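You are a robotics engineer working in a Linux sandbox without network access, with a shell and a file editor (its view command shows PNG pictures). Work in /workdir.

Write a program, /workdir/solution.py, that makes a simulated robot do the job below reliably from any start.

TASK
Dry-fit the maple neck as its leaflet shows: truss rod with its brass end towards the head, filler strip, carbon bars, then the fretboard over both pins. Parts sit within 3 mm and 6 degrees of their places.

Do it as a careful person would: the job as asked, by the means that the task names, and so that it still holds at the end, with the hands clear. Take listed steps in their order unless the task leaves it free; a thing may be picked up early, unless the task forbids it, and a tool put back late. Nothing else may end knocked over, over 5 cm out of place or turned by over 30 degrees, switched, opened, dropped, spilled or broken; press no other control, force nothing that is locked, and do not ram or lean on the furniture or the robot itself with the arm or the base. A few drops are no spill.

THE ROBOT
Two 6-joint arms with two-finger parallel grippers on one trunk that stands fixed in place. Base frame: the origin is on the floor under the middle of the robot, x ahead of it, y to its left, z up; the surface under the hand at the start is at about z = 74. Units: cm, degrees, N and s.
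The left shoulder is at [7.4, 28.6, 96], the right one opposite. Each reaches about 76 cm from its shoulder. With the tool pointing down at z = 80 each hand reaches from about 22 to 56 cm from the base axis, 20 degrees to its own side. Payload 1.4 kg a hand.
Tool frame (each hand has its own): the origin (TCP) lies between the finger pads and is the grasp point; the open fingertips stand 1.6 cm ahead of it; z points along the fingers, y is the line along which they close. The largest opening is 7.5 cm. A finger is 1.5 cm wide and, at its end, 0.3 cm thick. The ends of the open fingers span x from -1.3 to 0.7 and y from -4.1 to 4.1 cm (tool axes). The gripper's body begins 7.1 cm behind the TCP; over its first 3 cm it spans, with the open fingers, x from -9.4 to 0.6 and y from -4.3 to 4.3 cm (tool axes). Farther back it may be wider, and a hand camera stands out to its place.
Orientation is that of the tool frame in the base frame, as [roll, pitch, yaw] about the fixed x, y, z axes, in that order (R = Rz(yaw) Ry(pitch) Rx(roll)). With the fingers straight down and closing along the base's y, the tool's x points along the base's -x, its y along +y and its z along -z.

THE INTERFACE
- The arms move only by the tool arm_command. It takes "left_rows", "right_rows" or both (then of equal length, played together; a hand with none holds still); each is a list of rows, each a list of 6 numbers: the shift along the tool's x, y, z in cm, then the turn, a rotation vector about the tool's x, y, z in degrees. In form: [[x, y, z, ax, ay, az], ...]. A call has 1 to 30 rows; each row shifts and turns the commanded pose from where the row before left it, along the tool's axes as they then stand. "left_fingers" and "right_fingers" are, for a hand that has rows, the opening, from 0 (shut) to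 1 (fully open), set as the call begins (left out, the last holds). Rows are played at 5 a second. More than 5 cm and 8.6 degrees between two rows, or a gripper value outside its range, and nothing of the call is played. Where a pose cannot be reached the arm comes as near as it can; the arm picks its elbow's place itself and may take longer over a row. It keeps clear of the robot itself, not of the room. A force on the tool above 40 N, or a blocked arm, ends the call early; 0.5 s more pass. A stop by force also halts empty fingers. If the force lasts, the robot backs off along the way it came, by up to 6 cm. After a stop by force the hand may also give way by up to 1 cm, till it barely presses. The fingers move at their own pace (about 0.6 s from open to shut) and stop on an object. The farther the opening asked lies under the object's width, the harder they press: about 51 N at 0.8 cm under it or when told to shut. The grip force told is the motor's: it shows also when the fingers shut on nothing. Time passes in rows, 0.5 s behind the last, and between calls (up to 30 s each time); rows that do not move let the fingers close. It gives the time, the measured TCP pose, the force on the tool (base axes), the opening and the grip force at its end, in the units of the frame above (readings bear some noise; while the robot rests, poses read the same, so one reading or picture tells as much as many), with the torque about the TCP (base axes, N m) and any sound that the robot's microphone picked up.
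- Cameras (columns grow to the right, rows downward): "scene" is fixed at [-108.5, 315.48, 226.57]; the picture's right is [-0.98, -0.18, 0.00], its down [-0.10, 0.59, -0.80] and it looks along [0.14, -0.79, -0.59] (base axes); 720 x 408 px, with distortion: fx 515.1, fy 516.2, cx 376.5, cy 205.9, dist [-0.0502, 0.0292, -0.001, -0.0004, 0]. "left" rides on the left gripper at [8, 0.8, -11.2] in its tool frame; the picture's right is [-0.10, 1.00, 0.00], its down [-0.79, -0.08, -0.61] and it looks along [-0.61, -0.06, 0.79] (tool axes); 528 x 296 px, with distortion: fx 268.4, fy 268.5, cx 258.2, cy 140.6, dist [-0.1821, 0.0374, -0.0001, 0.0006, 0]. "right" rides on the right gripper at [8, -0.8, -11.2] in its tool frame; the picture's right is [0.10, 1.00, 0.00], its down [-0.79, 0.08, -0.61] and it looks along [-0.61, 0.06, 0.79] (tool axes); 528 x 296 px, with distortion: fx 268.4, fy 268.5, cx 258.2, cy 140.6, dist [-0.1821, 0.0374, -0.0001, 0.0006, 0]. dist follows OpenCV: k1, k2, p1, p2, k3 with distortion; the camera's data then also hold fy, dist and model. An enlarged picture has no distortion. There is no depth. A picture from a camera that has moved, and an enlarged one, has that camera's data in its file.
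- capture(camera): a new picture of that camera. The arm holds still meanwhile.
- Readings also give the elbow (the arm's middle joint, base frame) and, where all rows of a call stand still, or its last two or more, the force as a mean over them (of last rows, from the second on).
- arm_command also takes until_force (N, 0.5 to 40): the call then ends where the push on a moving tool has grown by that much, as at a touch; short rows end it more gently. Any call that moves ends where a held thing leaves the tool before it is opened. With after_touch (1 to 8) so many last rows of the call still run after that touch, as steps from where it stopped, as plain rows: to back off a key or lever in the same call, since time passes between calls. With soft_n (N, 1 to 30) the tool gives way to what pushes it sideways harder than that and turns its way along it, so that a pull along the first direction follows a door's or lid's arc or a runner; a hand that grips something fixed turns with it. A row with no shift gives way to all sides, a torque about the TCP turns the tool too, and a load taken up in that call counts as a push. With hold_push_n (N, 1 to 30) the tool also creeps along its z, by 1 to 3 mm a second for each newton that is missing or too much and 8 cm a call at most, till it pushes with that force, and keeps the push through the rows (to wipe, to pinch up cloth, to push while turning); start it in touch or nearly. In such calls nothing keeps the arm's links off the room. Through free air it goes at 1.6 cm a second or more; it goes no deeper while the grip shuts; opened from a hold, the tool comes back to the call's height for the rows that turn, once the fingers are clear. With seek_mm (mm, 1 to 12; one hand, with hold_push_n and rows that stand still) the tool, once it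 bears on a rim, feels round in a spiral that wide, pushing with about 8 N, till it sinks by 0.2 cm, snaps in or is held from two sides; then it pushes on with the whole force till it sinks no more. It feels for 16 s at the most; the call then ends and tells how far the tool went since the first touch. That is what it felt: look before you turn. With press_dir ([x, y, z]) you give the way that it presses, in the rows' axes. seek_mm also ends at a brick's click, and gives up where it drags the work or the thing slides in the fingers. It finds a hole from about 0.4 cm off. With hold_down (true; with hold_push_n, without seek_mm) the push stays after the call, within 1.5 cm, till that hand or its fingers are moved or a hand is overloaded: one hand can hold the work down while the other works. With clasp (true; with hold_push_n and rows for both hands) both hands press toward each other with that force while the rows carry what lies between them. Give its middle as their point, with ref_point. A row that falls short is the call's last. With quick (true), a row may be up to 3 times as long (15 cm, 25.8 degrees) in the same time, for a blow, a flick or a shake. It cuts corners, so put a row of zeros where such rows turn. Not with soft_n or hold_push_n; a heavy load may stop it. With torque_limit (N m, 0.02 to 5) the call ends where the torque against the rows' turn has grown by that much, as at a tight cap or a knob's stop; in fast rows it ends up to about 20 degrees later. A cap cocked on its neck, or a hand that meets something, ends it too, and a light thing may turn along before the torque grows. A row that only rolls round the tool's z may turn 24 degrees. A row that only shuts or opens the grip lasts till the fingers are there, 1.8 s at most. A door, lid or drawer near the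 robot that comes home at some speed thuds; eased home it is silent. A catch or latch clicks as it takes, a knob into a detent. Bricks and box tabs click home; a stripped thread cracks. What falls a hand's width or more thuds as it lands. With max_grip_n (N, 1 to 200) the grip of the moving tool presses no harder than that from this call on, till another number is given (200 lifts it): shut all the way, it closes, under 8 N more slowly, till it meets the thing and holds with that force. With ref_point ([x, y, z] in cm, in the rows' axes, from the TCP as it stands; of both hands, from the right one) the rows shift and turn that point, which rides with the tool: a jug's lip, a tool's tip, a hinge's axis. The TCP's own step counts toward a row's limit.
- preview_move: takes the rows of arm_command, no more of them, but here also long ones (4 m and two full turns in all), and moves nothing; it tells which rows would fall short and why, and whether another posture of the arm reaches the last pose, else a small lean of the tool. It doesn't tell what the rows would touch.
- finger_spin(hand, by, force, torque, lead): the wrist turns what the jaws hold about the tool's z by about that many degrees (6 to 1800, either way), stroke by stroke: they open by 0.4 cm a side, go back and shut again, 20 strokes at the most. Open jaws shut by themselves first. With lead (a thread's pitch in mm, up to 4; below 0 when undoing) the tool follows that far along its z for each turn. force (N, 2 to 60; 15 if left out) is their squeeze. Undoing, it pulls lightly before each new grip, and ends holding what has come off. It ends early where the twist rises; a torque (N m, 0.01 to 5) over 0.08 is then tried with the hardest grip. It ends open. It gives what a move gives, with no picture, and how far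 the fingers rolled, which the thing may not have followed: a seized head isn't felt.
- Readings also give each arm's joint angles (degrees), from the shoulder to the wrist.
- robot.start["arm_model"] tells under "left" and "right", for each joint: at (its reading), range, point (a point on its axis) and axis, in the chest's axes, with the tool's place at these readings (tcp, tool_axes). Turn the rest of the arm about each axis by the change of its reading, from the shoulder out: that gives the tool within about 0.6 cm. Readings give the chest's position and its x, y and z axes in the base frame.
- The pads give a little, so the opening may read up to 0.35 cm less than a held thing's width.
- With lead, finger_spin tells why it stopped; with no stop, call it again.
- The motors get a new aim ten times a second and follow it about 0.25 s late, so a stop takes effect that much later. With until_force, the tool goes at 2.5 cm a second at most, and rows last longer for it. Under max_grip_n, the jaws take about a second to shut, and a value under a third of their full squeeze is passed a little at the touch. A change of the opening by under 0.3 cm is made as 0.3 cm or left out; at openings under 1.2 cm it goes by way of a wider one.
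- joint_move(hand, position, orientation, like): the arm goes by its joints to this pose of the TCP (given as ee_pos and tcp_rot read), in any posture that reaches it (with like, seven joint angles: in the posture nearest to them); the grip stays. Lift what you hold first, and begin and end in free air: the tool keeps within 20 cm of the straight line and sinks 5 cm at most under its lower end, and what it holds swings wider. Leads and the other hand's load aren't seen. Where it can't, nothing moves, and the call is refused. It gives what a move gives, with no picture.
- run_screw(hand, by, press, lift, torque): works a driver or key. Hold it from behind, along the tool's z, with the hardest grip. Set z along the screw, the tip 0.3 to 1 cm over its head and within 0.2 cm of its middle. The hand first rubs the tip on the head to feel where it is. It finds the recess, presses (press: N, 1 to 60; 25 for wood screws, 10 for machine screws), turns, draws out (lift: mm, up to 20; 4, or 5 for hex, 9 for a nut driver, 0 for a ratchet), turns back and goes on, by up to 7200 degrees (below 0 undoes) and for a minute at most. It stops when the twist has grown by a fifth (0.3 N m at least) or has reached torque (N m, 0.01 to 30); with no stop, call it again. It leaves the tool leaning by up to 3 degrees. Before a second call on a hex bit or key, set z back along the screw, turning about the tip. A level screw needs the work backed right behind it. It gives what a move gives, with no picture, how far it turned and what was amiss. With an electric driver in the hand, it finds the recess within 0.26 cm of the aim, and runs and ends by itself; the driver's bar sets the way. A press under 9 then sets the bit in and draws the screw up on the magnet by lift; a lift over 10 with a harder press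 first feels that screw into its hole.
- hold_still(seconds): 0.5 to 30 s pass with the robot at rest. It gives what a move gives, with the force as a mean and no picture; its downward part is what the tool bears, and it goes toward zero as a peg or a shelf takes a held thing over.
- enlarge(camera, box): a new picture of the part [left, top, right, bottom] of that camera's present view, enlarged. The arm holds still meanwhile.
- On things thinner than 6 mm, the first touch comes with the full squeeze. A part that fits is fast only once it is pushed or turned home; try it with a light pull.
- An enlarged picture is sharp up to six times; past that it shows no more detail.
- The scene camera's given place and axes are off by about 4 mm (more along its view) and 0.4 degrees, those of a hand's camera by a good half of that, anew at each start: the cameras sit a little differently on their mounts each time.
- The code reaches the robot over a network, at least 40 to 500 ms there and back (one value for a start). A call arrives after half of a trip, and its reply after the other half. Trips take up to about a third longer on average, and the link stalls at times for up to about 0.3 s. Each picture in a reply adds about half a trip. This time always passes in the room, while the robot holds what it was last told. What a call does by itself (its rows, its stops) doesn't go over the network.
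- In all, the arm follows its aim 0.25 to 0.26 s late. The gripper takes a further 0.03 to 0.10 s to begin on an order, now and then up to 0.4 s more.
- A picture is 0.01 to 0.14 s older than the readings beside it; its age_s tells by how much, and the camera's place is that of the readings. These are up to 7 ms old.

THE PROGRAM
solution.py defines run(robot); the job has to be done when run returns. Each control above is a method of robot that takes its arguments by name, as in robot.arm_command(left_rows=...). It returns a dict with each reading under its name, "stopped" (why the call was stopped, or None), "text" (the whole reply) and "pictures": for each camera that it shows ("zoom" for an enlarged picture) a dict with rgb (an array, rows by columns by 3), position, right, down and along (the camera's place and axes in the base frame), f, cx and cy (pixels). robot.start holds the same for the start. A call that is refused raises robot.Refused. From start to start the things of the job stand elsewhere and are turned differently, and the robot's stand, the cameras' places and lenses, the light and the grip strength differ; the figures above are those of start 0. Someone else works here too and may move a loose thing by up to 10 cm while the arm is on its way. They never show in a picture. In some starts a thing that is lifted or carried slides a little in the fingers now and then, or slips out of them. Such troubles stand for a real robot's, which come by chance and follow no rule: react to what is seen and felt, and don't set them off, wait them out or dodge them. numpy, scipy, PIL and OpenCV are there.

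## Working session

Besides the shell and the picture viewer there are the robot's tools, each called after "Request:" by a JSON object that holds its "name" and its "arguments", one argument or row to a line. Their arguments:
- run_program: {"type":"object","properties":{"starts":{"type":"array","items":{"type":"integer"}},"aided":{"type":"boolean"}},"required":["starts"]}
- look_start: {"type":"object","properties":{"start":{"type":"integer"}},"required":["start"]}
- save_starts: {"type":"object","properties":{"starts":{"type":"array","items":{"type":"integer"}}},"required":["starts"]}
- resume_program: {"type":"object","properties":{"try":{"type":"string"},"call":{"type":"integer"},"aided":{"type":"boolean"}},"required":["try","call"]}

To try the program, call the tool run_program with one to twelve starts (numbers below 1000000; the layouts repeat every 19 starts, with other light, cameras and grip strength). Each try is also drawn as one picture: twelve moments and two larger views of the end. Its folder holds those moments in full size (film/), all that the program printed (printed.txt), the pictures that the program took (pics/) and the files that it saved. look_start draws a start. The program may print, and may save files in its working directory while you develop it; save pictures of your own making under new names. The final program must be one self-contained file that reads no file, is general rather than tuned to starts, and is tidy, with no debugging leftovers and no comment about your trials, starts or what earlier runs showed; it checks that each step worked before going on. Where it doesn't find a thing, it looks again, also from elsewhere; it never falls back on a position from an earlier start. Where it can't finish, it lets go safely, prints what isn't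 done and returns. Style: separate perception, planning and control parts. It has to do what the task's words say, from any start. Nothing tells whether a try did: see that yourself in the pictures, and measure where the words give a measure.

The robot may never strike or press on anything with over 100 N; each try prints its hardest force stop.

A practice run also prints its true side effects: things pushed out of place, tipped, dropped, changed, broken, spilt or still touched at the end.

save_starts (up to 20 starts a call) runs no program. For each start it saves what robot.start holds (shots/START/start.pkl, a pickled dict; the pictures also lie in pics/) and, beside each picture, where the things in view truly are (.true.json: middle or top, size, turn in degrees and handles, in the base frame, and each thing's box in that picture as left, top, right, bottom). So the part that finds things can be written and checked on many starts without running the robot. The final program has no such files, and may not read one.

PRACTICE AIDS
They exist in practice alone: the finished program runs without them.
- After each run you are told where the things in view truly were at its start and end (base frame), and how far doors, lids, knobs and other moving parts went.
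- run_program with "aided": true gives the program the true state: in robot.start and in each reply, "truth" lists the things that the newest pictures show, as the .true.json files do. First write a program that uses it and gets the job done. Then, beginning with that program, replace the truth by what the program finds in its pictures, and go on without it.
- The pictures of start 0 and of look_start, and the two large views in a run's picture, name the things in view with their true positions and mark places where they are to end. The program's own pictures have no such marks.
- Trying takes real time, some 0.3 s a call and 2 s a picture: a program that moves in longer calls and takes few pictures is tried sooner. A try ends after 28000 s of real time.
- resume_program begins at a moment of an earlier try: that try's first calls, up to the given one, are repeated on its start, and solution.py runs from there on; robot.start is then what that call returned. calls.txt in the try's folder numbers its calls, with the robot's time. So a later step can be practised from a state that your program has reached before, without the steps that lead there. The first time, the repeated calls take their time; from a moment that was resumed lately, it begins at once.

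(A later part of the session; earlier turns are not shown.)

```bash
cd /workdir; cat dev/c3*.py dev/c4*.py
```

```text
# ======================================================================================
# Perception 1: fitting a shape's edges to a picture
# ======================================================================================

class Picture:
    def __init__(self, data):
        self.rgb = cv2.GaussianBlur(np.asarray(data["rgb"], np.float32), (0, 0), 0.7)
        self.size = np.array(self.rgb.shape[1::-1])
        self.focal = np.array([data["f"], data.get("fy") or data["f"]])
        self.centre = np.array([data["cx"], data["cy"]]) - 0.5
        self.dist = data.get("dist")
        axes = np.transpose([data["right"], data["down"], data["along"]])
        self.told_pose = frame(data["position"], Rotation.from_matrix(axes).as_matrix())

    def project(self, points):
        """Pixels of points in the camera's axes; far outside the picture for points out of view."""
        xy = points[..., :2] / np.maximum(points[..., 2:], 1e-3)
        r2 = (xy ** 2).sum(axis=-1, keepdims=True)
        if self.dist is not None:
            k1, k2, p1, p2, k3 = self.dist
            r = np.minimum(r2, 3.0)
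            skewed = 2 * xy * (xy @ [[p2], [p1]]) + r * [p2, p1]
            xy = xy * (1 + r * (k1 + r * (k2 + r * k3))) + skewed
        return np.where((r2 < 3.0) & (points[..., 2:] > 1), xy * self.focal + self.centre, -1e4)

    def contains(self, pixels, border=0):
        return ((pixels >= border) & (pixels <= self.size - 1 - border)).all(axis=-1)

    def colours(self, pixels):
        flat = pixels.reshape(-1, 2).astype(np.float32)
        grid = np.r_[flat, np.zeros((-len(flat) % 500 + 500, 2), np.float32)].reshape(-1, 500, 2)
        found = cv2.remap(self.rgb, grid, None, cv2.INTER_LINEAR, borderMode=cv2.BORDER_REPLICATE)
        return found.reshape(-1, 3)[:len(flat)].reshape(*pixels.shape[:-1], 3)


class EdgeSamples:
    """Spaced points of a shape's visible edges, with the colour steps found across each of them."""

    STEP = 0.5  # pixels between the places tried across an edge

    def __init__(self, picture, shape, pose, hidden):
        """pose is the shape's in the camera's axes; hidden tells which points in these axes are covered."""
        points = apply(pose, shape.points)
        pixels = picture.project(points)
        facing = np.einsum("nfk,nk->nf", shape.faces @ pose[:3, :3].T, -unit(points)).max(axis=1) > 0.08
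        slant = np.abs((np.cross(shape.along, shape.inward) @ pose[:3, :3].T * unit(points)).sum(axis=1))
        resolved = shape.finest * (slant + 1e-9) * picture.focal[0] > 1.6 * points[:, 2]
        index = np.flatnonzero(facing & resolved & picture.contains(pixels, 4))
        walked = np.cumsum(np.minimum(np.linalg.norm(np.diff(pixels[index], axis=0, prepend=0), axis=1), 20))
        spacing = np.where(shape.long[index], 9, 2.5)
        index = index[(np.diff(walked // spacing, prepend=-1) != 0) | (np.diff(shape.edge[index], prepend=-1) != 0)]
        index = index[~hidden(points[index])]
        for solid in shape.screens:
            index = index[~solid.blocks(inverse(pose)[:3, 3], shape.points[index], 0.05)]

        self.picture, self.shape, self.index, self.count = picture, shape, index, len(index)
        self.pixels, self.long = pixels[index], shape.long[index]
        self.tangents = unit(self.pixels_at(pose, 0.01 * shape.along[index]) - self.pixels)
        self.normals = self.tangents @ [[0, 1], [-1, 0]]
        inward = self.pixels_at(pose, 0.01 * shape.inward[index]) - self.pixels
        self.normals *= np.where((inward * self.normals).sum(axis=1) < 0, -1, 1)[:, None]
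        self.rates = self.rates_at(pose)
        # The points of one edge err together, so a long edge counts as a few independent points only.
        company = np.bincount(shape.edge[index], minlength=1)[shape.edge[index]]
        self.share = np.minimum(1, np.where(self.long, 4, 2) / np.maximum(company, 1))
        self.error = np.hypot(0.3, shape.tolerance * picture.focal[0] / points[index, 2])

    def pixels_at(self, pose, shift=0):
        return self.picture.project(apply(pose, self.shape.points[self.index] + shift))

    def offsets_at(self, pose):
        return ((self.pixels_at(pose) - self.pixels) * self.normals).sum(axis=1)

    def rates_at(self, pose):
        """How far each point moves across its edge, in pixels, for a twist in the shape's axes."""
        here = self.offsets_at(pose)
        slope = np.transpose([((self.pixels_at(pose, 1e-3 * axis) - self.pixels) * self.normals).sum(axis=1) - here
                              for axis in np.eye(3)]) / 1e-3
        return np.c_[slope, np.cross(self.shape.points[self.index], slope)]

    def scan(self, reach):
        """Finds the steps within reach pixels: their strength (0 to 1) and exact offset for each place tried."""
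        half = int(reach / self.STEP) + 3
        self.places = np.arange(-half, half + 1) * self.STEP
        lines = self.pixels[:, None] + self.places[:, None] * self.normals[:, None]
        sideways = (self.tangents * np.where(self.long, 2.0, 0.6)[:, None])[:, None]
        profile = sum(self.picture.colours(lines + k * sideways) for k in (-1, 0, 1)) / 3
        change = np.gradient(profile, self.STEP, axis=1)
        step = self.shape.step[self.index, None]
        slope = np.where(step.any(axis=2), (change * step).sum(axis=2), np.sqrt((change ** 2).mean(axis=2)))
        before, after = np.roll(slope, 1, axis=1), np.roll(slope, -1, axis=1)
        peak = (slope >= before) & (slope > after) & (slope > 1.2) & self.picture.contains(lines, 1)
        peak[:, [0, -1]] = False
        contrast = np.maximum(slope, 0) / (profile.mean(axis=2) + 25)
        self.strength = peak * contrast ** 2 / (contrast ** 2 + 0.05 ** 2)
        self.exact = self.places + peak * self.STEP * (before - after) / 2 / np.minimum(before + after - 2 * slope, -1e-6)

    def pull(self, width):
        """Tables for each place: how much edge lies within about width pixels, and where."""
        kernel = np.exp(-0.5 * ((self.places[:, None] - self.places) / width) ** 2)
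        amount = self.strength @ kernel
        return amount, (self.strength * self.exact) @ kernel / (amount + 1e-9)

    def look_up(self, table, offsets):
        columns = np.clip(np.rint((offsets - self.places[0]) / self.STEP).astype(int), 0, len(self.places) - 1)
        return table[np.arange(self.count), columns]

    def information(self, weights, rates=None):
        rates = self.rates if rates is None else rates
        return rates.T @ (rates * (weights * self.share / self.error ** 2)[:, None])

    def best_twist(self, mean, spread, starts, reach):
        """Draws each start to the edges near it, and gives the twist that then fits best."""
        self.scan(reach)
        twists, prior = starts, np.linalg.inv(spread)
        squares = (self.rates[:, :, None] * self.rates[:, None, :]).reshape(-1, 36)
        finest = max(0.8, np.median(self.error))
        for width in np.geomspace(max(finest, min(reach / 6, 4)), finest, 3):
            amount, target = self.pull(width)
            for _ in range(3):
                offsets = twists @ self.rates.T
                near = self.look_up(amount, offsets)
                weights = near / (near + 0.25) * np.sqrt(self.share) / width ** 2
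                normal = (weights @ squares).reshape(-1, 6, 6) + prior
                drawn = (weights * self.look_up(target, offsets)) @ self.rates + prior @ mean
                twists = np.linalg.solve(normal, drawn[..., None])[..., 0]
        fit = np.minimum(self.look_up(amount, twists @ self.rates.T), 1) @ np.sqrt(self.share)
        return twists[np.argmax(fit - 0.25 * (((twists - mean) @ prior) * (twists - mean)).sum(axis=1))]

    def match(self):
        """Pairs each point with the step that lies on it, if there is one."""
        self.scan(3 * self.error.max() + 1)
        closeness = self.strength * np.exp(-0.5 * (self.exact / (0.5 + self.error[:, None])) ** 2)
        rows, columns = np.arange(self.count), closeness.argmax(axis=1)
        self.found, self.weights = self.exact[rows, columns], closeness[rows, columns]
        self.quality, self.end_quality = self.matched(self.index >= 0), self.matched(~self.long)
        self.evidence = np.sqrt(self.share) @ (np.minimum(1, 2.5 * self.weights) - 0.6)

    def matched(self, chosen):
        """The share of these points that lie on a step; NaN if they are too few to tell."""
        if chosen.sum() < 8:
            return np.nan
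        return np.average(np.minimum(1, 2.5 * self.weights[chosen]), weights=np.sqrt(self.share[chosen]))


def fit_shape(picture, shape, pose, spread, hidden):
    """The shape's pose that fits the picture best, near pose (spread: covariance of a twist), and its matches."""
    random = np.random.default_rng(0)
    best, open_spread = pose, spread
    for _ in range(4):
        samples = EdgeSamples(picture, shape, best, hidden)
        if samples.count < 8:
            return None, None
        doubt = np.sqrt(((samples.rates @ open_spread) * samples.rates).sum(axis=1))
        reach = np.clip(3 * np.percentile(doubt, 95) + 2, 4, 70)
        starts = random.multivariate_normal(np.zeros(6), 1.5 * open_spread, int(np.clip(12 * reach - 40, 4, 400)))
        starts[0] = 0
        back = inverse(best) @ pose
        twist = samples.best_twist(np.r_[back[:3, 3], turn_of(back)], spread, starts, reach)
        best = best @ frame(twist[:3], twist[3:])
        if reach < 6:
            break
        # The long edges are now in place; what they leave open is searched again.
        open_spread = np.linalg.inv(np.linalg.inv(open_spread) + 0.02 * samples.information(samples.long)
                                    + 1e-3 * samples.information(~samples.long))
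    samples = EdgeSamples(picture, shape, best, hidden)
    if samples.count < 8:
        return None, None
    samples.match()
    return best, samples


# ======================================================================================
# Perception 2: one estimate (a Kalman filter) of the arms' errors and the things' poses
# ======================================================================================

# What a picture shows of a thing: nothing; long edges, but no end where one should be; long edges only; an end too.
ABSENT, ENDLESS, SIDES, WHOLE = range(4)


class Body:
    """A rigid thing. Its pose is anchor, in its holder's tool axes or the base's, changed by a twist of the state."""

    def __init__(self, name, kind, shape, size=(0, 0, 0), seat=(0, 0, 0), depth=0.0, balance=0.0):
        self.name, self.kind, self.shape = name, kind, shape
        self.length, self.width, self.height = size
        self.seat = np.array(seat, float)  # where its origin belongs, in the neck's axes
        self.depth = depth                 # how far the fingertips reach down its sides
        self.balance = balance             # the x of its centre of mass
        self.anchor, self.holder, self.slot = None, None, None
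        self.fitted = False
        self.disturbed = False             # something has gone wrong with it, so it may lie anyhow
        self.last_place = None             # where it was when it got lost

    def axis(self, count=15):
        return np.linspace(-0.5, 0.5, count)[:, None] * self.length * X_AXIS

    def end_patch(self, end, span):
        """Points round one end of the body, and so far along it."""
        return np.array([(end * (self.length / 2 - x), y, 0) for x in np.linspace(-2.5, span, 8) for y in (-3.2, 3.2)])


class ArmState:
    """What the robot reports of one arm, and where its errors lie in the state."""

    SIZE = 30

    def __init__(self, start, hand, first):
        self.hand, self.chain = hand, Chain(start, hand)
        self.offsets, self.sag, self.play, self.slack, self.mount = (
            slice(k, k + 6) for k in range(first, first + self.SIZE, 6))
        self.side = np.zeros(6)  # the way that each joint last turned
        self.read(start)
        self.picture = self.lens = Picture(start["pictures"][hand])
        self.told_mount = inverse(self.told) @ self.picture.told_pose
        self.tips = Body("fingertips", "fingertips", fingertip_shape())
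        self.tips.anchor, self.tips.holder = np.eye(4), hand

    def read(self, reply):
        turn = Rotation.from_euler("xyz", reply[self.hand + "_tcp_rot"], degrees=True).as_matrix()
        self.told = frame(reply[self.hand + "_ee_pos"], turn)
        self.motors = rad(reply[self.hand + "_joint angles"])[Chain.MOVING]
        self.gap = reply[self.hand + "_finger_gap"]


class Belief:
    OFFSET = rad([2.0, 1.5, 1.5, 3.0, 3.0, 3.0])        # joint zero errors
    SAG = rad([0.0, 0.17, 0.1, 0.3, 0.5, 0.0])          # bending for each N m of weight
    SAG_DOUBT = rad([0.01, 0.15, 0.2, 0.5, 1.0, 0.3])
    SLACK = rad([0.2, 0, 0, 0, 0.03, 0.03])             # how far a link stays behind its motor
    SLACK_DOUBT = rad([0.08, 0.01, 0.01, 0.01, 0.08, 0.08])
    PLAY = rad([0.13, 0.08, 0.1, 0.15, 0.15, 0.18])     # the part that changes from move to move
    MOUNT = np.r_[0.2, 0.2, 0.3, rad([0.3] * 3)]

    def __init__(self, start, bodies):
        self.arms = {hand: ArmState(start, hand, ArmState.SIZE * k) for k, hand in enumerate(HANDS)}
        self.bodies = bodies
        for k, body in enumerate(bodies):
            body.slot = slice(2 * ArmState.SIZE + 6 * k, 2 * ArmState.SIZE + 6 * k + 6)
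        self.state = np.zeros(bodies[-1].slot.stop)
        self.spread = np.eye(len(self.state))
        for arm in self.arms.values():
            self.state[arm.sag], self.state[arm.slack] = self.SAG, self.SLACK
            for slot, doubt in ((arm.offsets, self.OFFSET), (arm.sag, self.SAG_DOUBT), (arm.play, self.PLAY),
                                (arm.slack, self.SLACK_DOUBT), (arm.mount, self.MOUNT)):
                self.spread[slot, slot] = np.diag(doubt ** 2)

    def saved(self):
        return self.state.copy(), self.spread.copy()

    def restore(self, saved):
        self.state, self.spread = (values.copy() for values in saved)

    # ---- the arms

    def read(self, reply):
        for arm in self.arms.values():
            before = arm.motors
            arm.read(reply)
            self.shake(arm.hand, np.exp(-np.abs(arm.motors - before).max() / rad(3)))

    def shake(self, hand, kept, scale=1):
        """Keeps only this share of what is known of the arm's play."""
        play = self.arms[hand].play
        self.state[play] *= kept
        self.spread[play] *= kept
        self.spread[:, play] *= kept
        self.spread[play, play] += np.diag((1 - kept ** 2) * (scale * self.PLAY) ** 2)

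    def joints(self, hand):
        """The arm's posture: the motors' readings without the slack."""
        arm = self.arms[hand]
        return arm.motors - self.state[arm.slack] * arm.side

    def true_joints(self, hand, joints=None):
        arm = self.arms[hand]
        joints = self.joints(hand) if joints is None else joints
        return joints + self.state[arm.offsets] + self.state[arm.play] + self.state[arm.sag] * arm.chain.weight_torques(joints)

    def tool(self, hand):
        arm = self.arms[hand]
        true, read = arm.chain.forward(np.array([self.true_joints(hand), arm.motors]))
        return true @ inverse(read) @ arm.told

    def mount(self, hand):
        arm = self.arms[hand]
        return arm.told_mount @ frame(*self.state[arm.mount].reshape(2, 3))

    def camera(self, hand):
        return self.tool(hand) @ self.mount(hand)

    def tool_rates(self, hand):
        """The twist of the tool, about the base's origin, for each entry of the state."""
        arm = self.arms[hand]
        rates, twists = np.zeros((6, len(self.state))), arm.chain.twists(self.true_joints(hand))
        rates[:, arm.offsets] = rates[:, arm.play] = twists
        rates[:, arm.sag] = twists * arm.chain.weight_torques(arm.motors)
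        rates[:, arm.slack] = -twists * arm.side
        return rates

    # ---- the things

    def local(self, body):
        return body.anchor @ frame(*self.state[body.slot].reshape(2, 3)) if body.slot else body.anchor

    def pose(self, body):
        return self.tool(body.holder) @ self.local(body) if body.holder else self.local(body)

    def body_rates(self, body):
        rates = self.tool_rates(body.holder) if body.holder else np.zeros((6, len(self.state)))
        if body.slot:
            rates[:, body.slot] += adjoint(self.pose(body))
        return rates

    def held(self, hand):
        return [body for body in self.bodies if body.holder == hand]

    def in_fingers(self, hand, body):
        return self.arms[hand].gap > 0.95 * body.width - 0.3

    def put(self, body, pose, doubt):
        """Forgets what was known of the body; it is now thought to lie at pose."""
        body.anchor, body.holder = pose, None
        self.state[body.slot] = self.spread[body.slot] = self.spread[:, body.slot] = 0
        self.loosen(body, doubt)

    def forget(self, body):
        if body.anchor is not None:
            body.last_place = self.pose(body)[:3, 3]
        body.anchor, body.holder, body.fitted, body.disturbed = None, None, False, True

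    def loosen(self, body, doubt):
        """The body may have moved by about so many cm along and degrees round its own axes. A held strip cannot roll."""
        free = (1, 1, 1, body.holder is None or body.kind == "board", 1, 1)
        self.spread[body.slot, body.slot] += np.diag((np.r_[doubt[:3], rad(doubt[3:])] * free) ** 2 + 1e-10)

    def hand_over(self, body, holder):
        """From now on the body moves with this hand, or (None) stays where it is."""
        pose, rates = self.pose(body), self.body_rates(body)
        change = np.eye(len(self.state))
        change[body.slot] = adjoint(inverse(pose)) @ (rates - self.tool_rates(holder) if holder else rates)
        self.spread = change @ self.spread @ change.T
        body.anchor, body.holder = inverse(self.tool(holder)) @ pose if holder else pose, holder
        self.state[body.slot] = 0

    def learn(self, rates, surprise, doubt):
        """Takes in a measurement that is linear in the state."""
        gain = self.spread @ rates.T @ np.linalg.inv(rates @ self.spread @ rates.T + np.diag(np.square(doubt)))
        self.state = self.state + gain @ surprise
        self.spread = self.spread - gain @ rates @ self.spread

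    # ---- pictures

    def take(self, hand, data):
        arm = self.arms[hand]
        arm.picture = Picture(data)
        arm.told = arm.picture.told_pose @ inverse(arm.told_mount)
        return arm.picture

    def recall(self, shots):
        """Goes through (hand, picture) pairs taken since the last move, making each that hand's last picture."""
        for hand, picture in shots:
            if picture is not None:
                self.arms[hand].picture = picture
                yield hand

    def hider(self, hand, bodies=()):
        """A test of which points, in the axes of this hand's camera, are covered by the robot or by these things."""
        camera = self.camera(hand)
        solids = [(self.pose(body), solid, 0.03) for body in bodies for solid in body.shape.solids]
        solids.append((np.eye(4), BEAM, 0.5))
        for arm in self.arms.values():
            tool, margin = self.tool(arm.hand), 0.15 if arm.hand == hand else 0.4
            solids.append((tool, GRIPPER_BODY, margin))
            solids += [(tool @ frame(side * arm.gap / 2 * Y_AXIS), solid, margin)
                       for side in FINGERS for solid in FINGERS[side]]
        solids = [(inverse(pose) @ camera, solid, margin) for pose, solid, margin in solids]

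        balls = np.concatenate([arm.chain.balls(self.true_joints(arm.hand))[:12 if arm.hand == hand else 17]
                                for arm in self.arms.values()])
        centres = apply(inverse(camera), balls[:, :3])

        def hidden(points):
            nearest = np.clip(unit(points) @ centres.T, 0, np.linalg.norm(points, axis=1, keepdims=True))
            by_arms = ((centres ** 2).sum(axis=1) - 2 * nearest * (unit(points) @ centres.T) + nearest ** 2 < balls[:, 3] ** 2)
            by_solids = [solid.blocks(pose[:3, 3], apply(pose, points), margin) for pose, solid, margin in solids]
            return by_arms.any(axis=1) | np.any(by_solids, axis=0)
        return hidden

    def relative(self, hand, body):
        """The body's pose in the camera's axes, and its twist there for each entry of the state."""
        pose, camera = self.pose(body), self.camera(hand)
        rates = self.body_rates(body) - self.tool_rates(hand)
        rates[:, self.arms[hand].mount] -= adjoint(camera)
        return inverse(camera) @ pose, adjoint(inverse(pose)) @ rates

    def match(self, hand, body, slide=0.0):
        """Seeks the body's edges in the hand's last picture, as far out as it is in doubt."""
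        pose, rates = self.relative(hand, body)
        spread = rates @ self.spread @ rates.T + np.diag([slide ** 2, 0, 0, 0, 0, 0]) + 1e-9 * np.eye(6)
        others = [other for other in self.bodies if other is not body and other.anchor is not None and not other.fitted]
        hidden = self.hider(hand, others) if body.slot else lambda points: np.zeros(len(points), bool)
        return fit_shape(self.arms[hand].picture, body.shape, pose, spread, hidden)[1]

    def absorb(self, hand, body, samples):
        """Corrects the estimate by matched edges."""
        before = self.state
        for round_ in range(5):
            pose, rates = self.relative(hand, body)
            miss = samples.found - samples.offsets_at(pose)
            weights = samples.weights / (1 + (miss / (2 * samples.error)) ** 2) if round_ > 1 else samples.weights
            moves = samples.rates_at(pose)
            information = samples.information(weights, moves)
            wanted = moves.T @ (weights * samples.share / samples.error ** 2 * miss)
            gain = self.spread @ rates.T @ np.linalg.inv(np.eye(6) + information @ rates @ self.spread @ rates.T)
            self.state = before + gain @ (wanted + information @ rates @ (self.state - before))
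        self.spread = self.spread - gain @ information @ rates @ self.spread
        self.spread = (self.spread + self.spread.T) / 2
        # A large correction spoils the linear picture of what has been measured before; that counts as more play.
        jolt = max(np.abs(self.state - before)[arm.offsets].max() for arm in self.arms.values())
        for arm in self.arms.values():
            self.spread[arm.play, arm.play] += (0.15 * jolt) ** 2 * np.eye(6)

    def observe(self, hand, body, enough):
        """Fits the body in the hand's last picture, and tells what of it is there; None if it is out of view."""
        samples = self.match(hand, body)
        if samples is None:
            return None
        if samples.quality < enough:
            return ABSENT
        if body.kind != "neck" and samples.end_quality < 0.7:
            slid = self.match(hand, body, 1.0)
            if slid is not None and slid.quality >= enough and slid.end_quality > max(0.55, samples.end_quality + 0.2):
                self.loosen(body, (1.0, 0, 0, 0, 0, 0))
                samples = slid
        if samples.end_quality < 0.5:
            samples.weights = samples.weights * samples.long
        self.absorb(hand, body, samples)
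        return SIDES if np.isnan(samples.end_quality) else WHOLE if samples.end_quality >= 0.5 else ENDLESS
```

```bash
cd /workdir; cat dev/c5*.py dev/c6*.py
```

```text
# ======================================================================================
# Perception 3: finding the things in a view from above, made from the pictures
# ======================================================================================

class TopView:
    """Log colours of the table as seen from above, for things at a given height. Rows go along y, columns along x."""

    CELL = 0.23
    CORNER = np.array([5.0, -72.0])
    SHAPE = (628, 348)

    def __init__(self, height):
        rows, columns = np.indices(self.SHAPE)
        self.points = np.dstack([self.CORNER + self.CELL * np.dstack([columns, rows]), np.full(self.SHAPE, height)])
        self.colour = np.zeros((*self.SHAPE, 3), np.float32)
        self.detail = np.zeros(self.SHAPE, np.float32)

    def add(self, picture, camera, hidden):
        """Each place keeps the colour of the picture that shows it in most detail."""
        points = apply(inverse(camera), self.points)
        pixels = picture.project(points)
        coarse = points[2::4, 2::4]
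        covered = hidden(coarse.reshape(-1, 3)).reshape(coarse.shape[:2])
        covered = cv2.resize(covered.astype(np.float32), self.SHAPE[::-1]) > 0
        detail = picture.focal[0] * (camera[2, 3] - self.points[0, 0, 2]) / (points ** 2).sum(axis=2)
        detail *= picture.contains(pixels, 1) & ~covered & (detail > 2.6)
        colour = np.log(picture.colours(pixels) + 10)
        green = (detail > 0) & (colour[..., 1] > colour[..., 0] - 0.02) & (colour @ [0.5, -1, 0.5] < -0.1)
        if green.sum() > 500:
            colour -= np.median(colour[green], axis=0)  # relative to the table, so that the light's tint drops out
            better = detail > self.detail
            self.colour[better], self.detail[better] = colour[better], detail[better]

    def colours_at(self, pose, points):
        cells = np.rint((apply(pose, points)[:, 1::-1] - self.CORNER[::-1]) / self.CELL).astype(int)
        return self.colour[tuple(np.clip(cells, 0, np.subtract(self.SHAPE, 1)).T)]

    def sweep(self, pattern, length, count):
        """The best places for a long straight thing, as (score, pose); pattern rates its cross-section from 0 to 1."""
        seen = (self.detail > 0).astype(np.float32)
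        if not seen.any():
            return []
        centre, radius = cv2.minEnclosingCircle(cv2.convexHull(cv2.findNonZero(seen)))
        size, cells = 2 * int(radius) + 41, int(length / self.CELL) | 1
        found = []
        for angle in rad(np.arange(0, 180, 1.5)):
            turn = rotation(angle * Z_AXIS)[:2, :2]
            warp = np.c_[turn, centre - turn @ [size // 2, size // 2]]
            values, known = (cv2.warpAffine(layer, warp, (size, size), flags=cv2.INTER_LINEAR | cv2.WARP_INVERSE_MAP)
                             for layer in (self.colour, seen))
            rating = np.clip(pattern(*cv2.split(cv2.blur(values, (5, 1)))), 0, 1)
            rating = (cv2.dilate(rating, np.ones((3, 1))) - 0.4) * (cv2.erode(known, np.ones((7, 5))) > 0.99)
            inner, outer = (cv2.boxFilter(rating, -1, (n, 1), normalize=False) for n in (cells, cells + 16))
            score = cv2.blur((2 * inner - outer) / (0.6 * cells), (3, 3))
            for _ in range(count):
                _, top, _, (column, row) = cv2.minMaxLoc(score)
                score[max(row - 7, 0):row + 8] = -1
                place = self.CORNER + self.CELL * warp @ [column, row, 1]
                found.append((top, frame((*place, self.points[0, 0, 2]), angle * Z_AXIS)))
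        best = []
        for score, pose in sorted(found, key=lambda item: -item[0]):
            if score > 0.15 and len(best) < count and not any(overlap(pose, other, length) for _, other in best):
                best.append((score, pose))
        return best


def overlap(pose, other, length):
    """Whether two long things would lie along one another."""
    points = apply(inverse(other) @ pose, np.linspace(-0.5, 0.5, 21)[:, None] * length * X_AXIS)
    return ((np.abs(points[:, 1]) < 1.1) & (np.abs(points[:, 0]) < length / 2)).mean() > 0.3


def reversed_pose(pose):
    return pose @ frame(turn=np.pi * Z_AXIS)


def resting_doubt(part, squarely):
    """How far a part may be from a place at which it is thought to lie, squarely on its rest or anyhow."""
    if squarely:
        return 0.6, 0.35, 0.03, 0.5, 0.05, 1
    return 0.6, 0.5, 0.08 + 0.1 * part.width, 5, 0.3 + 0.3 * part.width, 1


def resting_poses(part, pose):
    """The ways in which a fallen part may have come to rest about here: pose, doubt, and a handicap for rare ones."""
    centre, level = apply(pose, -part.height / 2 * Z_AXIS), rotation(heading(pose) * Z_AXIS)
    floors = [NECK_HEIGHT] if centre[2] > TABLE_Z + NECK_HEIGHT - 0.6 else [REST_HEIGHT, 0]
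    rolls = {"board": (0, 15, -15), "filler": (0, 30, -30)}.get(part.kind, (0, 30, -30, 55, -55, 90))
    for floor, roll in itertools.product(floors, rad(rolls)):
        height = TABLE_Z + floor + (part.height * np.cos(roll) + part.width * abs(np.sin(roll))) / 2
        resting = frame((*centre[:2], height), level @ rotation(roll * X_AXIS)) @ frame(part.height / 2 * Z_AXIS)
        if floor == REST_HEIGHT and roll == 0:
            yield resting, resting_doubt(part, True), 0
        yield resting, resting_doubt(part, False), 12 + 15 * (floor == 0) + 15 * (roll > rad(80))


def aside(layer, cells):
    return np.roll(layer, cells, axis=0)


def ridge(layer, cells=5):
    return layer - np.maximum(aside(layer, cells), aside(layer, -cells))


def neck_pattern(red, green, blue):
    """Three dark channels between four bright lands."""
    groove = ridge(-(red + green) / 2, 3)
    return np.minimum(groove, np.minimum(aside(groove, 6), aside(groove, -6))) / 0.15


def rod_pattern(red, green, blue):
    return np.minimum(ridge(blue - red), blue - red - 0.15) / 0.25


def filler_pattern(red, green, blue):
    return np.minimum(ridge(red - green), red - green - 0.25) / 0.2


def bar_pattern(red, green, blue):
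    """Black, or grey where it mirrors the light, and not the shaded side of something coloured."""
    colour = cv2.dilate(np.maximum(red - green - 0.5, blue - red - 0.45), np.ones((5, 1)))
    return np.minimum(np.maximum(ridge(-green) / 0.25, ridge(blue - green) / 0.09), -colour / 0.08)


def board_pattern(red, green, blue):
    tint = (red + blue) / 2 - green
    inside = np.minimum(aside(tint, 8), aside(tint, -8))
    return np.minimum(inside - np.maximum(aside(tint, 16), aside(tint, -16)) + 0.04, inside - 0.12) / 0.12


def candidates(view, kind, ahead=X_AXIS):
    """The poses at which a thing of this kind may lie, the likeliest first. It points ahead unless it shows otherwise."""
    pattern, length, count, least = {
        "neck": (neck_pattern, 37.2, 2, 0.15), "rod": (rod_pattern, 38.1, 2, 0.4), "filler": (filler_pattern, 40.6, 3, 0.4),
        "bar": (bar_pattern, 37.0, 6, 0.4), "board": (board_pattern, NECK_LENGTH, 2, 0.35)}[kind]
    poses = [pose if pose[:3, 0] @ ahead > 0 else reversed_pose(pose)
             for score, pose in view.sweep(pattern, length, count) if score > least]
    patch = np.array([(x, y, 0) for x in (-0.3, 0, 0.3) for y in (-0.3, 0, 0.3)])

    def brass(pose):
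        return np.sort(view.colours_at(pose, 2 * patch + (NUT_X - SLEEVE_X) * X_AXIS) @ YELLOWER)[-3:].mean()

    def dots(pose):
        return np.mean([view.colours_at(pose, patch + (*dot, 0))[:, 2].max() for dot in DOTS])

    if kind == "rod":
        poses = [reversed_pose(pose) if brass(reversed_pose(pose)) > brass(pose) + 0.2 else pose for pose in poses]
        return [pose @ frame(-SLEEVE_X * X_AXIS) for pose in poses]
    if kind == "board":
        return [max(pose, reversed_pose(pose), key=dots) for pose in poses]
    return poses


# ======================================================================================
# Planning: postures, routes, viewpoints and grips
# ======================================================================================

OPENING = 2.2   # the fingers come down on a part this much wider than it is
HOOK_GAP = 0.6  # shut fingers that are to pull on an edge come down this far behind it


def other(hand):
    return HANDS[hand == "left"]


def grid(*ranges):
    return [values.ravel() for values in np.meshgrid(*ranges, indexing="ij")]


class Planner:
    def __init__(self, belief, neck):
        self.belief, self.neck = belief, neck
        self.guard_gap = 2.7  # the robot stops an arm whose spheres come about this near the other's

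    # ---- postures

    def posture(self, hand, tool):
        """The posture at which the tool truly has this pose; NaN where it is out of reach."""
        chain = self.belief.arms[hand].chain
        joints = true = chain.inverse(tool)
        for _ in range(2):
            joints = joints + true - self.belief.true_joints(hand, joints)
        usable = (chain.room(joints).min(axis=-1) > 0) & (true[..., 2] > chain.low[2] - rad(5))
        return np.where(usable[..., None], joints, np.nan)

    def strain(self, hand, joints):
        """A cost that rises near the joints' limits and near the trunk; infinite for postures that cannot be used."""
        chain = self.belief.arms[hand].chain
        gap = np.nan_to_num(self.trunk_gap(chain.balls(joints)), nan=-1)
        cost = np.exp(-chain.room(joints) / rad([8, 8, 7, 5, 8, 5])) @ [1, 1, 6, 1, 1, 1] + np.exp(-gap)
        return np.where(gap > -1.8, cost, np.inf)  # the spheres are generous

    def parked(self, hand):
        return self.posture(hand, frame((28, 28 if hand == "left" else -28, 97), pointing_down(0)))

    def out_of_the_way(self, hand, others):
        """Postures high up at the arm's own side, the best first, that leave room for the other arm at any of its."""
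        x, y, z, facing, lean = grid((18, 23, 28), (22, 28, 34, 40), (97, 103), rad([-30, 0, 30]), rad([0, 25]))
        joints = self.posture(hand, pose_of(pointing_down(facing, lean), np.c_[x, y if hand == "left" else -y, z]))
        joints = joints[np.isfinite(self.strain(hand, joints))]
        joints = joints[self.room_gap(self.balls(hand, joints)) > 0]
        cost = self.strain(hand, joints) + 3 * np.exp(-self.arm_gap(hand, joints, others) / 2)
        return joints[np.argsort(cost + np.abs(joints - self.parked(hand)).max(axis=1))]

    def small_step(self, hand, points, shift, tolerance, wrist_only=False):
        """Joint turns that shift a held part's end (x, y, z) and its middle (y, z), given in the neck's axes.

        Each turn errs by a share of itself. The shoulder and the elbow also stick and jump, most when they turn back,
        so they take part only where the other joints alone would do worse. The part's roll is left nearly free.
        """
        arm = self.belief.arms[hand]
        twists, axes = arm.chain.twists(self.belief.true_joints(hand)), self.belief.pose(self.neck)[:3, :3].T
        at_end, at_middle = (axes @ (twists[:3] - skew(point) @ twists[3:]) for point in points)
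        rates = np.r_[at_end, at_middle[1:], axes[:1] @ twists[3:]] / np.r_[tolerance, rad(2.5)][:, None]
        wanted, effect = np.r_[np.divide(shift, tolerance), np.zeros(7)], np.linalg.norm(rates, axis=0)
        options = []
        for sticky in ([(0, 0)] if wrist_only else itertools.product((0, 1), repeat=2)):
            system = np.r_[rates * np.r_[1, sticky, 1, 1, 1], np.diag(0.08 * effect)]
            turns = np.linalg.lstsq(system, wanted, rcond=None)[0]
            jumps = (effect * rad(np.where(turns * arm.side < 0, 0.3, 0.15)))[1:3] * sticky
            options.append((np.sum((system @ turns - wanted) ** 2) + jumps @ jumps, turns))
        return min(options, key=lambda option: option[0])[1]

    # ---- room

    def balls(self, hand, joints=None):
        """Spheres round the arm and what it holds."""
        chain, true = self.belief.arms[hand].chain, self.belief.true_joints(hand, joints)
        balls = [chain.balls(true)]
        for body in self.belief.held(hand):
            centres = apply(chain.forward(true) @ self.belief.local(body), body.axis())
            balls.append(np.concatenate([centres, np.full_like(centres[..., :1], 1 + body.width / 2)], axis=-1))
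        return np.concatenate(balls, axis=-2)

    def arm_gap(self, hand, joints, others):
        """The spare room between this arm at each posture and the other arm at any of its.

        It has to be there both truly and by the readings, which the robot's own guard goes by.
        """
        read, others_read = self.belief.arms[hand].chain.balls(joints), self.belief.arms[other(hand)].chain.balls(others)
        read[..., :9, 3] += 1.4  # the arms' links count as thicker there
        others_read[..., :9, 3] += 1.4
        return np.minimum(clearance(self.balls(hand, joints), self.balls(other(hand), others)) - 0.7,
                          clearance(read, others_read) - self.guard_gap)

    @staticmethod
    def trunk_gap(balls):
        return np.min([solid.distance(balls[..., 8:, :3]) - balls[..., 8:, 3] for solid in TRUNK], axis=(0, -1))

    def outward(self):
        """The sign of the neck's y on the side away from the robot."""
        return -np.sign(inverse(self.belief.pose(self.neck))[1, 3])

    def room_gap(self, balls):
        """How far the spheres stay above the things, and short of the leaflet and of the room beyond the head."""
        if self.neck.anchor is None:
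            return (balls[..., 2] - balls[..., 3]).min(axis=-1) - TABLE_Z - 10
        x, y, z = np.moveaxis(apply(inverse(self.belief.pose(self.neck)), balls[..., 6:, :3]), -1, 0)
        return (np.minimum(np.minimum(z - 3.5, 14 - self.outward() * y), 39 - x) - balls[..., 6:, 3]).min(axis=-1)

    def hand_gap(self, tools, opening):
        """How far the fingers and the camera stay from the neck and its jig at these tool poses."""
        outline = [np.linspace(*solid.corners.reshape(2, 4, 3), 3).reshape(-1, 3) + side * opening / 2 * Y_AXIS
                   for side in FINGERS for solid in FINGERS[side]]
        points = apply(inverse(self.belief.pose(self.neck)) @ tools, np.concatenate([*outline, HAND_CAMERA.corners]))
        return np.min([solid.distance(points).min(axis=-1, initial=np.inf) for solid in self.neck.shape.solids], axis=0)

    def route(self, hand, goal):
        """Postures that lead to the goal clear of the other arm, the trunk and the room; None if there are none."""
        here, chain = self.belief.joints(hand), self.belief.arms[hand].chain
        tools = chain.forward(self.belief.true_joints(hand, np.array([here, goal])))
        ups = list(self.posture(hand, frame((-4, 0, 6)) @ tools))
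        ways = [[], ups[:1], ups[1:], ups]
        if self.belief.held(hand):  # a long part turns round high up, in the open
            places = apply(self.belief.pose(self.neck), [(x, self.outward() * y, 16) for y in (-8, -4, -12) for x in (0, -8, 8)])
            ways += [list(self.posture(hand, pose_of(tools[:, :3, :3], place))) for place in places]
        else:
            ways += [[self.parked(hand)], [ups[0], self.parked(hand), ups[1]]]
        for way in ways:
            way = np.array([here, *way, goal])
            if np.isnan(way).any():
                continue
            joints = np.linspace(way[:-1], way[1:], 14, axis=1).reshape(-1, 6)
            balls, arm_gaps = self.balls(hand, joints), self.arm_gap(hand, joints, self.belief.joints(other(hand)))
            gaps = np.array([self.trunk_gap(balls), self.trunk_gap(chain.balls(joints)), self.room_gap(balls)])
            if (arm_gaps.min() > min(0, arm_gaps[0] - 0.3)
                    and (gaps.min(axis=1) > np.minimum(0, np.minimum(gaps[:, 0], gaps[:, -1]) - 0.7)).all()):
                return list(way[1:])
        return None

    # ---- viewpoints

    def viewpoints(self, hand, targets, bearings, others, distance, elevation):
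        """Postures, the best first, whose camera sees the first two targets, and if possible the others.

        They stay in sight at any of the other arm's postures.
        """
        far, high, around, aside, tilt = grid(distance * np.array([1, 1.15, 1.35, 1.6, 1.9]), rad(np.arange(25, 76, 10)),
                                              rad(np.arange(0, 360, 15)), rad([-24, -12, 0, 12, 24]), rad([14, 19, 24]))
        off = np.abs((around[:, None] - bearings + np.pi) % (2 * np.pi) - np.pi).min(axis=1)
        cost = 2 * (far / distance - 1) + np.abs(high - rad(elevation)) / rad(30) + (off / rad(50)) ** 2 + np.abs(aside)
        eyes = targets[0] + far[:, None] * np.c_[np.cos(high) * np.cos(around), np.cos(high) * np.sin(around), np.sin(high)]
        turns = pointing_down(around + np.pi + aside, np.arctan(np.cos(aside) / np.tan(high)) - tilt)
        mount, lens = self.belief.mount(hand), self.belief.arms[hand].lens
        tools = pose_of(turns, eyes - turns @ mount[:3, 3])
        pixels = lens.project(apply(inverse(tools @ mount), targets))
        past_fingers = pixels[..., 1] < lens.project(apply(inverse(mount), (TIP_X[1], 0, TIP_Z)))[1]
        unseen = ~(lens.contains(pixels, 14) & past_fingers).T
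        joints = self.posture(hand, tools)
        cost += self.strain(hand, joints) + np.abs(np.nan_to_num(joints) - self.belief.joints(hand)).max(axis=1) / 8
        cost[unseen[:2].any(axis=0)] = np.inf
        best = np.argsort(cost)[:min(np.isfinite(cost).sum(), 1500)]
        avoid = self.balls(other(hand), others)[..., :21, :]
        sights = [np.linspace(eyes[best], target, 10, axis=1)[:, :-1] for target in targets]
        blocked = np.array([clearance(np.dstack([sight, 0 * sight[..., :1]]), avoid) < -1 for sight in sights])
        blocked |= unseen[:, best] | [BEAM.blocks(target, eyes[best], 1) for target in targets]
        gap = self.arm_gap(hand, joints[best], others)
        cost = cost[best] + 0.5 * blocked.sum(axis=0) + np.exp(1 - gap)
        good = (self.room_gap(self.balls(hand, joints[best])) > 0) & (gap > 1) & ~blocked[0]
        return joints[best[good]][np.argsort(cost[good])]

    # ---- grips

    @staticmethod
    def grips(part, x, facing, lean, roll, depth):
        """Tool poses in the part's frame, at which the higher fingertip reaches this deep below the part's top."""
        turns = pointing_down(facing, lean, roll)
        tip = turns @ [np.mean(TIP_X), 0, TIP_Z]
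        corner = np.abs(turns[:, 2, 0]) * np.ptp(TIP_X) / 2
        tip_z = corner - depth - part.width / 2 * np.abs(np.tan(roll))
        pad = tip - turns[:, :, 2] * ((tip_z + part.depth / 2) / turns[:, 2, 2])[:, None]
        return pose_of(turns, np.c_[x - pad[:, 0], -pad[:, 1], tip_z - tip[:, 2]])

    @staticmethod
    def righting(part, pose):
        """How a strip that leans far over is to turn about its lowest edge, in its own frame, as the pads close on it."""
        roll = roll_of(pose)
        edge = np.array([0, -np.sign(roll) * part.width / 2, -part.height])
        return turned_about(edge, rotation((np.clip(roll, -rad(25), rad(25)) - roll) * X_AXIS))

    def choose_grip(self, part, pose):
        """The cost, hand and grip that take the part at this pose with most ease, and can set it on its seat if any can.

        The board may lie beyond the reach of a square grip, so askew ones count too, at a price. They go as deep as
        the table allows, and serve only to bring it nearer.
        """
        wide = part.kind == "board"
        shifts, yaws, rolls = ((np.arange(-6, 7, 2), np.arange(-9, 10, 3), np.arange(-10, 11, 2.5)) if wide
                               else (np.arange(-4, 5, 2), [0], [-6, 0, 6]))
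        facing, lean, shift, yaw, roll = grid((0, np.pi), rad(np.arange(-25, 46, 5)), shifts, rad(yaws), rad(rolls))
        askew = wide & ((roll != 0) | (yaw != 0))  # a strip just rolls along with the pads
        room = pose[2, 3] - TABLE_Z - 0.15 - (part.width + 0.7) * np.abs(np.tan(roll))
        depth = np.where(askew, np.minimum(room, 0.9), part.depth)
        grips = self.grips(part, part.balance + shift, facing + yaw, lean, roll, depth)
        price = (lean / rad(35)) ** 2 + np.abs(shift) / (1.5 if wide else 5) + np.where(askew, np.where(room > 0.5, 2, np.inf), 0)
        price += np.abs(yaw) / rad(2.5) + np.abs(roll) / rad(4) + (roll / rad(7)) ** 4 / 3
        seat, best = self.belief.pose(self.neck) @ frame((*part.seat[:2], 1)), (np.inf, None, None)
        for hand in HANDS:
            # An arm that reaches along the neck has the least fine control over a part's place along it.
            along = unit((seat[:3, 3] - self.belief.arms[hand].chain.points[0]) * [1, 1, 0]) @ seat[:3, 0]
            joints = self.posture(hand, pose @ grips)
            cost = price + along ** 4 + self.strain(hand, joints) + np.fmax(rad(40) - joints[:, 2], 0) / rad(2.5)
            chosen = np.argsort(cost)[:min(np.isfinite(cost).sum(), 600)]
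            chosen = chosen[self.hand_gap(pose @ grips[chosen], part.width + OPENING) > 0.3][:150]
            if len(chosen):
                joints = self.posture(hand, np.array([raised(seat, -1), raised(seat, 4), raised(pose, 3)]) @ grips[chosen, None])
                cost = cost[chosen] + np.minimum(self.strain(hand, joints), (10, 10, 3)).sum(axis=1) / 2
                cost += 3 * np.exp(np.fmin(rad(35) - joints[:, 0, 2], 0) / rad(12))  # fine steps need a bent elbow
                best = min(best, (cost.min(), hand, grips[chosen[cost.argmin()]]), key=lambda item: item[0])
        return best

    def choose_swing(self, board):
        """Where to pull on the board's far edge, and its pose afterwards, if that makes it easier to take.

        Pulled on one side, it swings about its rest's support on the other, till its end is close to the jig.
        """
        pose = self.belief.pose(board)
        cost, swing = self.choose_grip(board, pose)[0] - 0.5, (None, None)
        if cost < 2.5:
            return swing
        far = -np.sign(inverse(pose)[1, 3])
        for side in (-1, 1):
            swung = pose @ turned_about(-side * SUPPORT_X * X_AXIS, rotation(np.outer(rad(np.arange(1, 17)), -0.5 * side * far * Z_AXIS)))
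            ends = apply(inverse(self.belief.pose(self.neck)) @ swung, [(20 * side, -far * (2.63 - 0.28 * side), 0)])[:, 0]
            for new_pose in swung[np.abs(ends[:, 1]) > JIG_HALF_WIDTH + 0.1][-1:]:
                new_cost = self.choose_grip(board, new_pose)[0]
                if new_cost < cost:
                    cost, swing = new_cost, ((9 * side, far * (2.63 - 0.13 * side)), new_pose)
        return swing

    def choose_hook(self, board, point):
        """The hand, and the pose in the board's frame, at which the shut fingers stand just behind this point of its edge."""
        facing, yaw, lean, roll = grid((0, np.pi), rad(np.arange(-30, 31, 10)), rad(np.arange(-30, 31, 6)), rad(np.arange(-40, 41, 4)))
        turns, far = pointing_down(facing + yaw, lean, roll), np.sign(point[1])
        ends = np.array([FINGERS[side][0].corners.reshape(2, 4, 3) for side in FINGERS])
        outline = np.linspace(ends[:, 0], ends[:, 1], 12).reshape(-1, 3) @ np.swapaxes(turns, 1, 2)
        height = -0.9 - outline[..., 2].min(axis=1)
        inner = np.where(outline[..., 2] + height[:, None] < 0, far * outline[..., 1], np.inf).min(axis=1)
        hooks = pose_of(turns, np.c_[point[0] - TIP_Z * turns[:, 0, 2], point[1] + far * (HOOK_GAP - inner), height])
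        bulk = np.r_[FINGERS[1][-1].corners, FINGERS[-1][-1].corners, GRIPPER_BODY.corners, HAND_CAMERA.corners]
        price = (lean / rad(30)) ** 2 + (roll / rad(22)) ** 2 + (yaw / rad(30)) ** 2
        price[apply(hooks, bulk)[..., 2].min(axis=1) < 1] = np.inf
        costs = np.array([price + self.strain(hand, self.posture(hand, self.belief.pose(board) @ hooks)) for hand in HANDS])
        hand, index = np.unravel_index(costs.argmin(), costs.shape)
        return (HANDS[hand], hooks[index]) if np.isfinite(costs.min()) else (None, None)

    def choose_touch(self, place, asides):
        """The hand, and its pose in the neck's frame, that bring the fingertips to this place, or so far to one side of it.

        They close across the neck. The hand that belongs to that end of the neck is preferred.
        """
        neck, (x, y, z) = self.belief.pose(self.neck), place
        facing, lean, aside = grid((0, np.pi), rad(np.arange(-20, 46, 5)), asides)
        touches = pose_of(np.eye(3), np.outer(y + aside, Y_AXIS)) @ self.grips(self.neck, x, facing, lean, 0 * lean, -z)
        costs = np.array([(lean / rad(35)) ** 2 + self.strain(hand, self.posture(hand, neck @ touches))
                          - np.sign(x) * self.belief.arms[hand].chain.points[0] @ neck[:3, 0] / 30 for hand in HANDS])
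        hand, index = np.unravel_index(costs.argmin(), costs.shape)
        return (HANDS[hand], touches[index]) if np.isfinite(costs.min()) else (None, None)

    def over(self, hand, tool, height):
        """A posture about this far over a tool pose, drawn in toward the shoulder if the arm would be too straight."""
        inward, shifts = unit((self.belief.arms[hand].chain.points[0] - tool[:3, 3]) * [1, 1, 0]), np.arange(0, 3, 0.1)
        joints = self.posture(hand, pose_of(np.eye(3), height * Z_AXIS + shifts[:, None] * inward) @ tool)
        return joints[np.argmax(joints[:, 2] > np.where(shifts < 0.2 * height - 0.3, rad(42), 0))]
```

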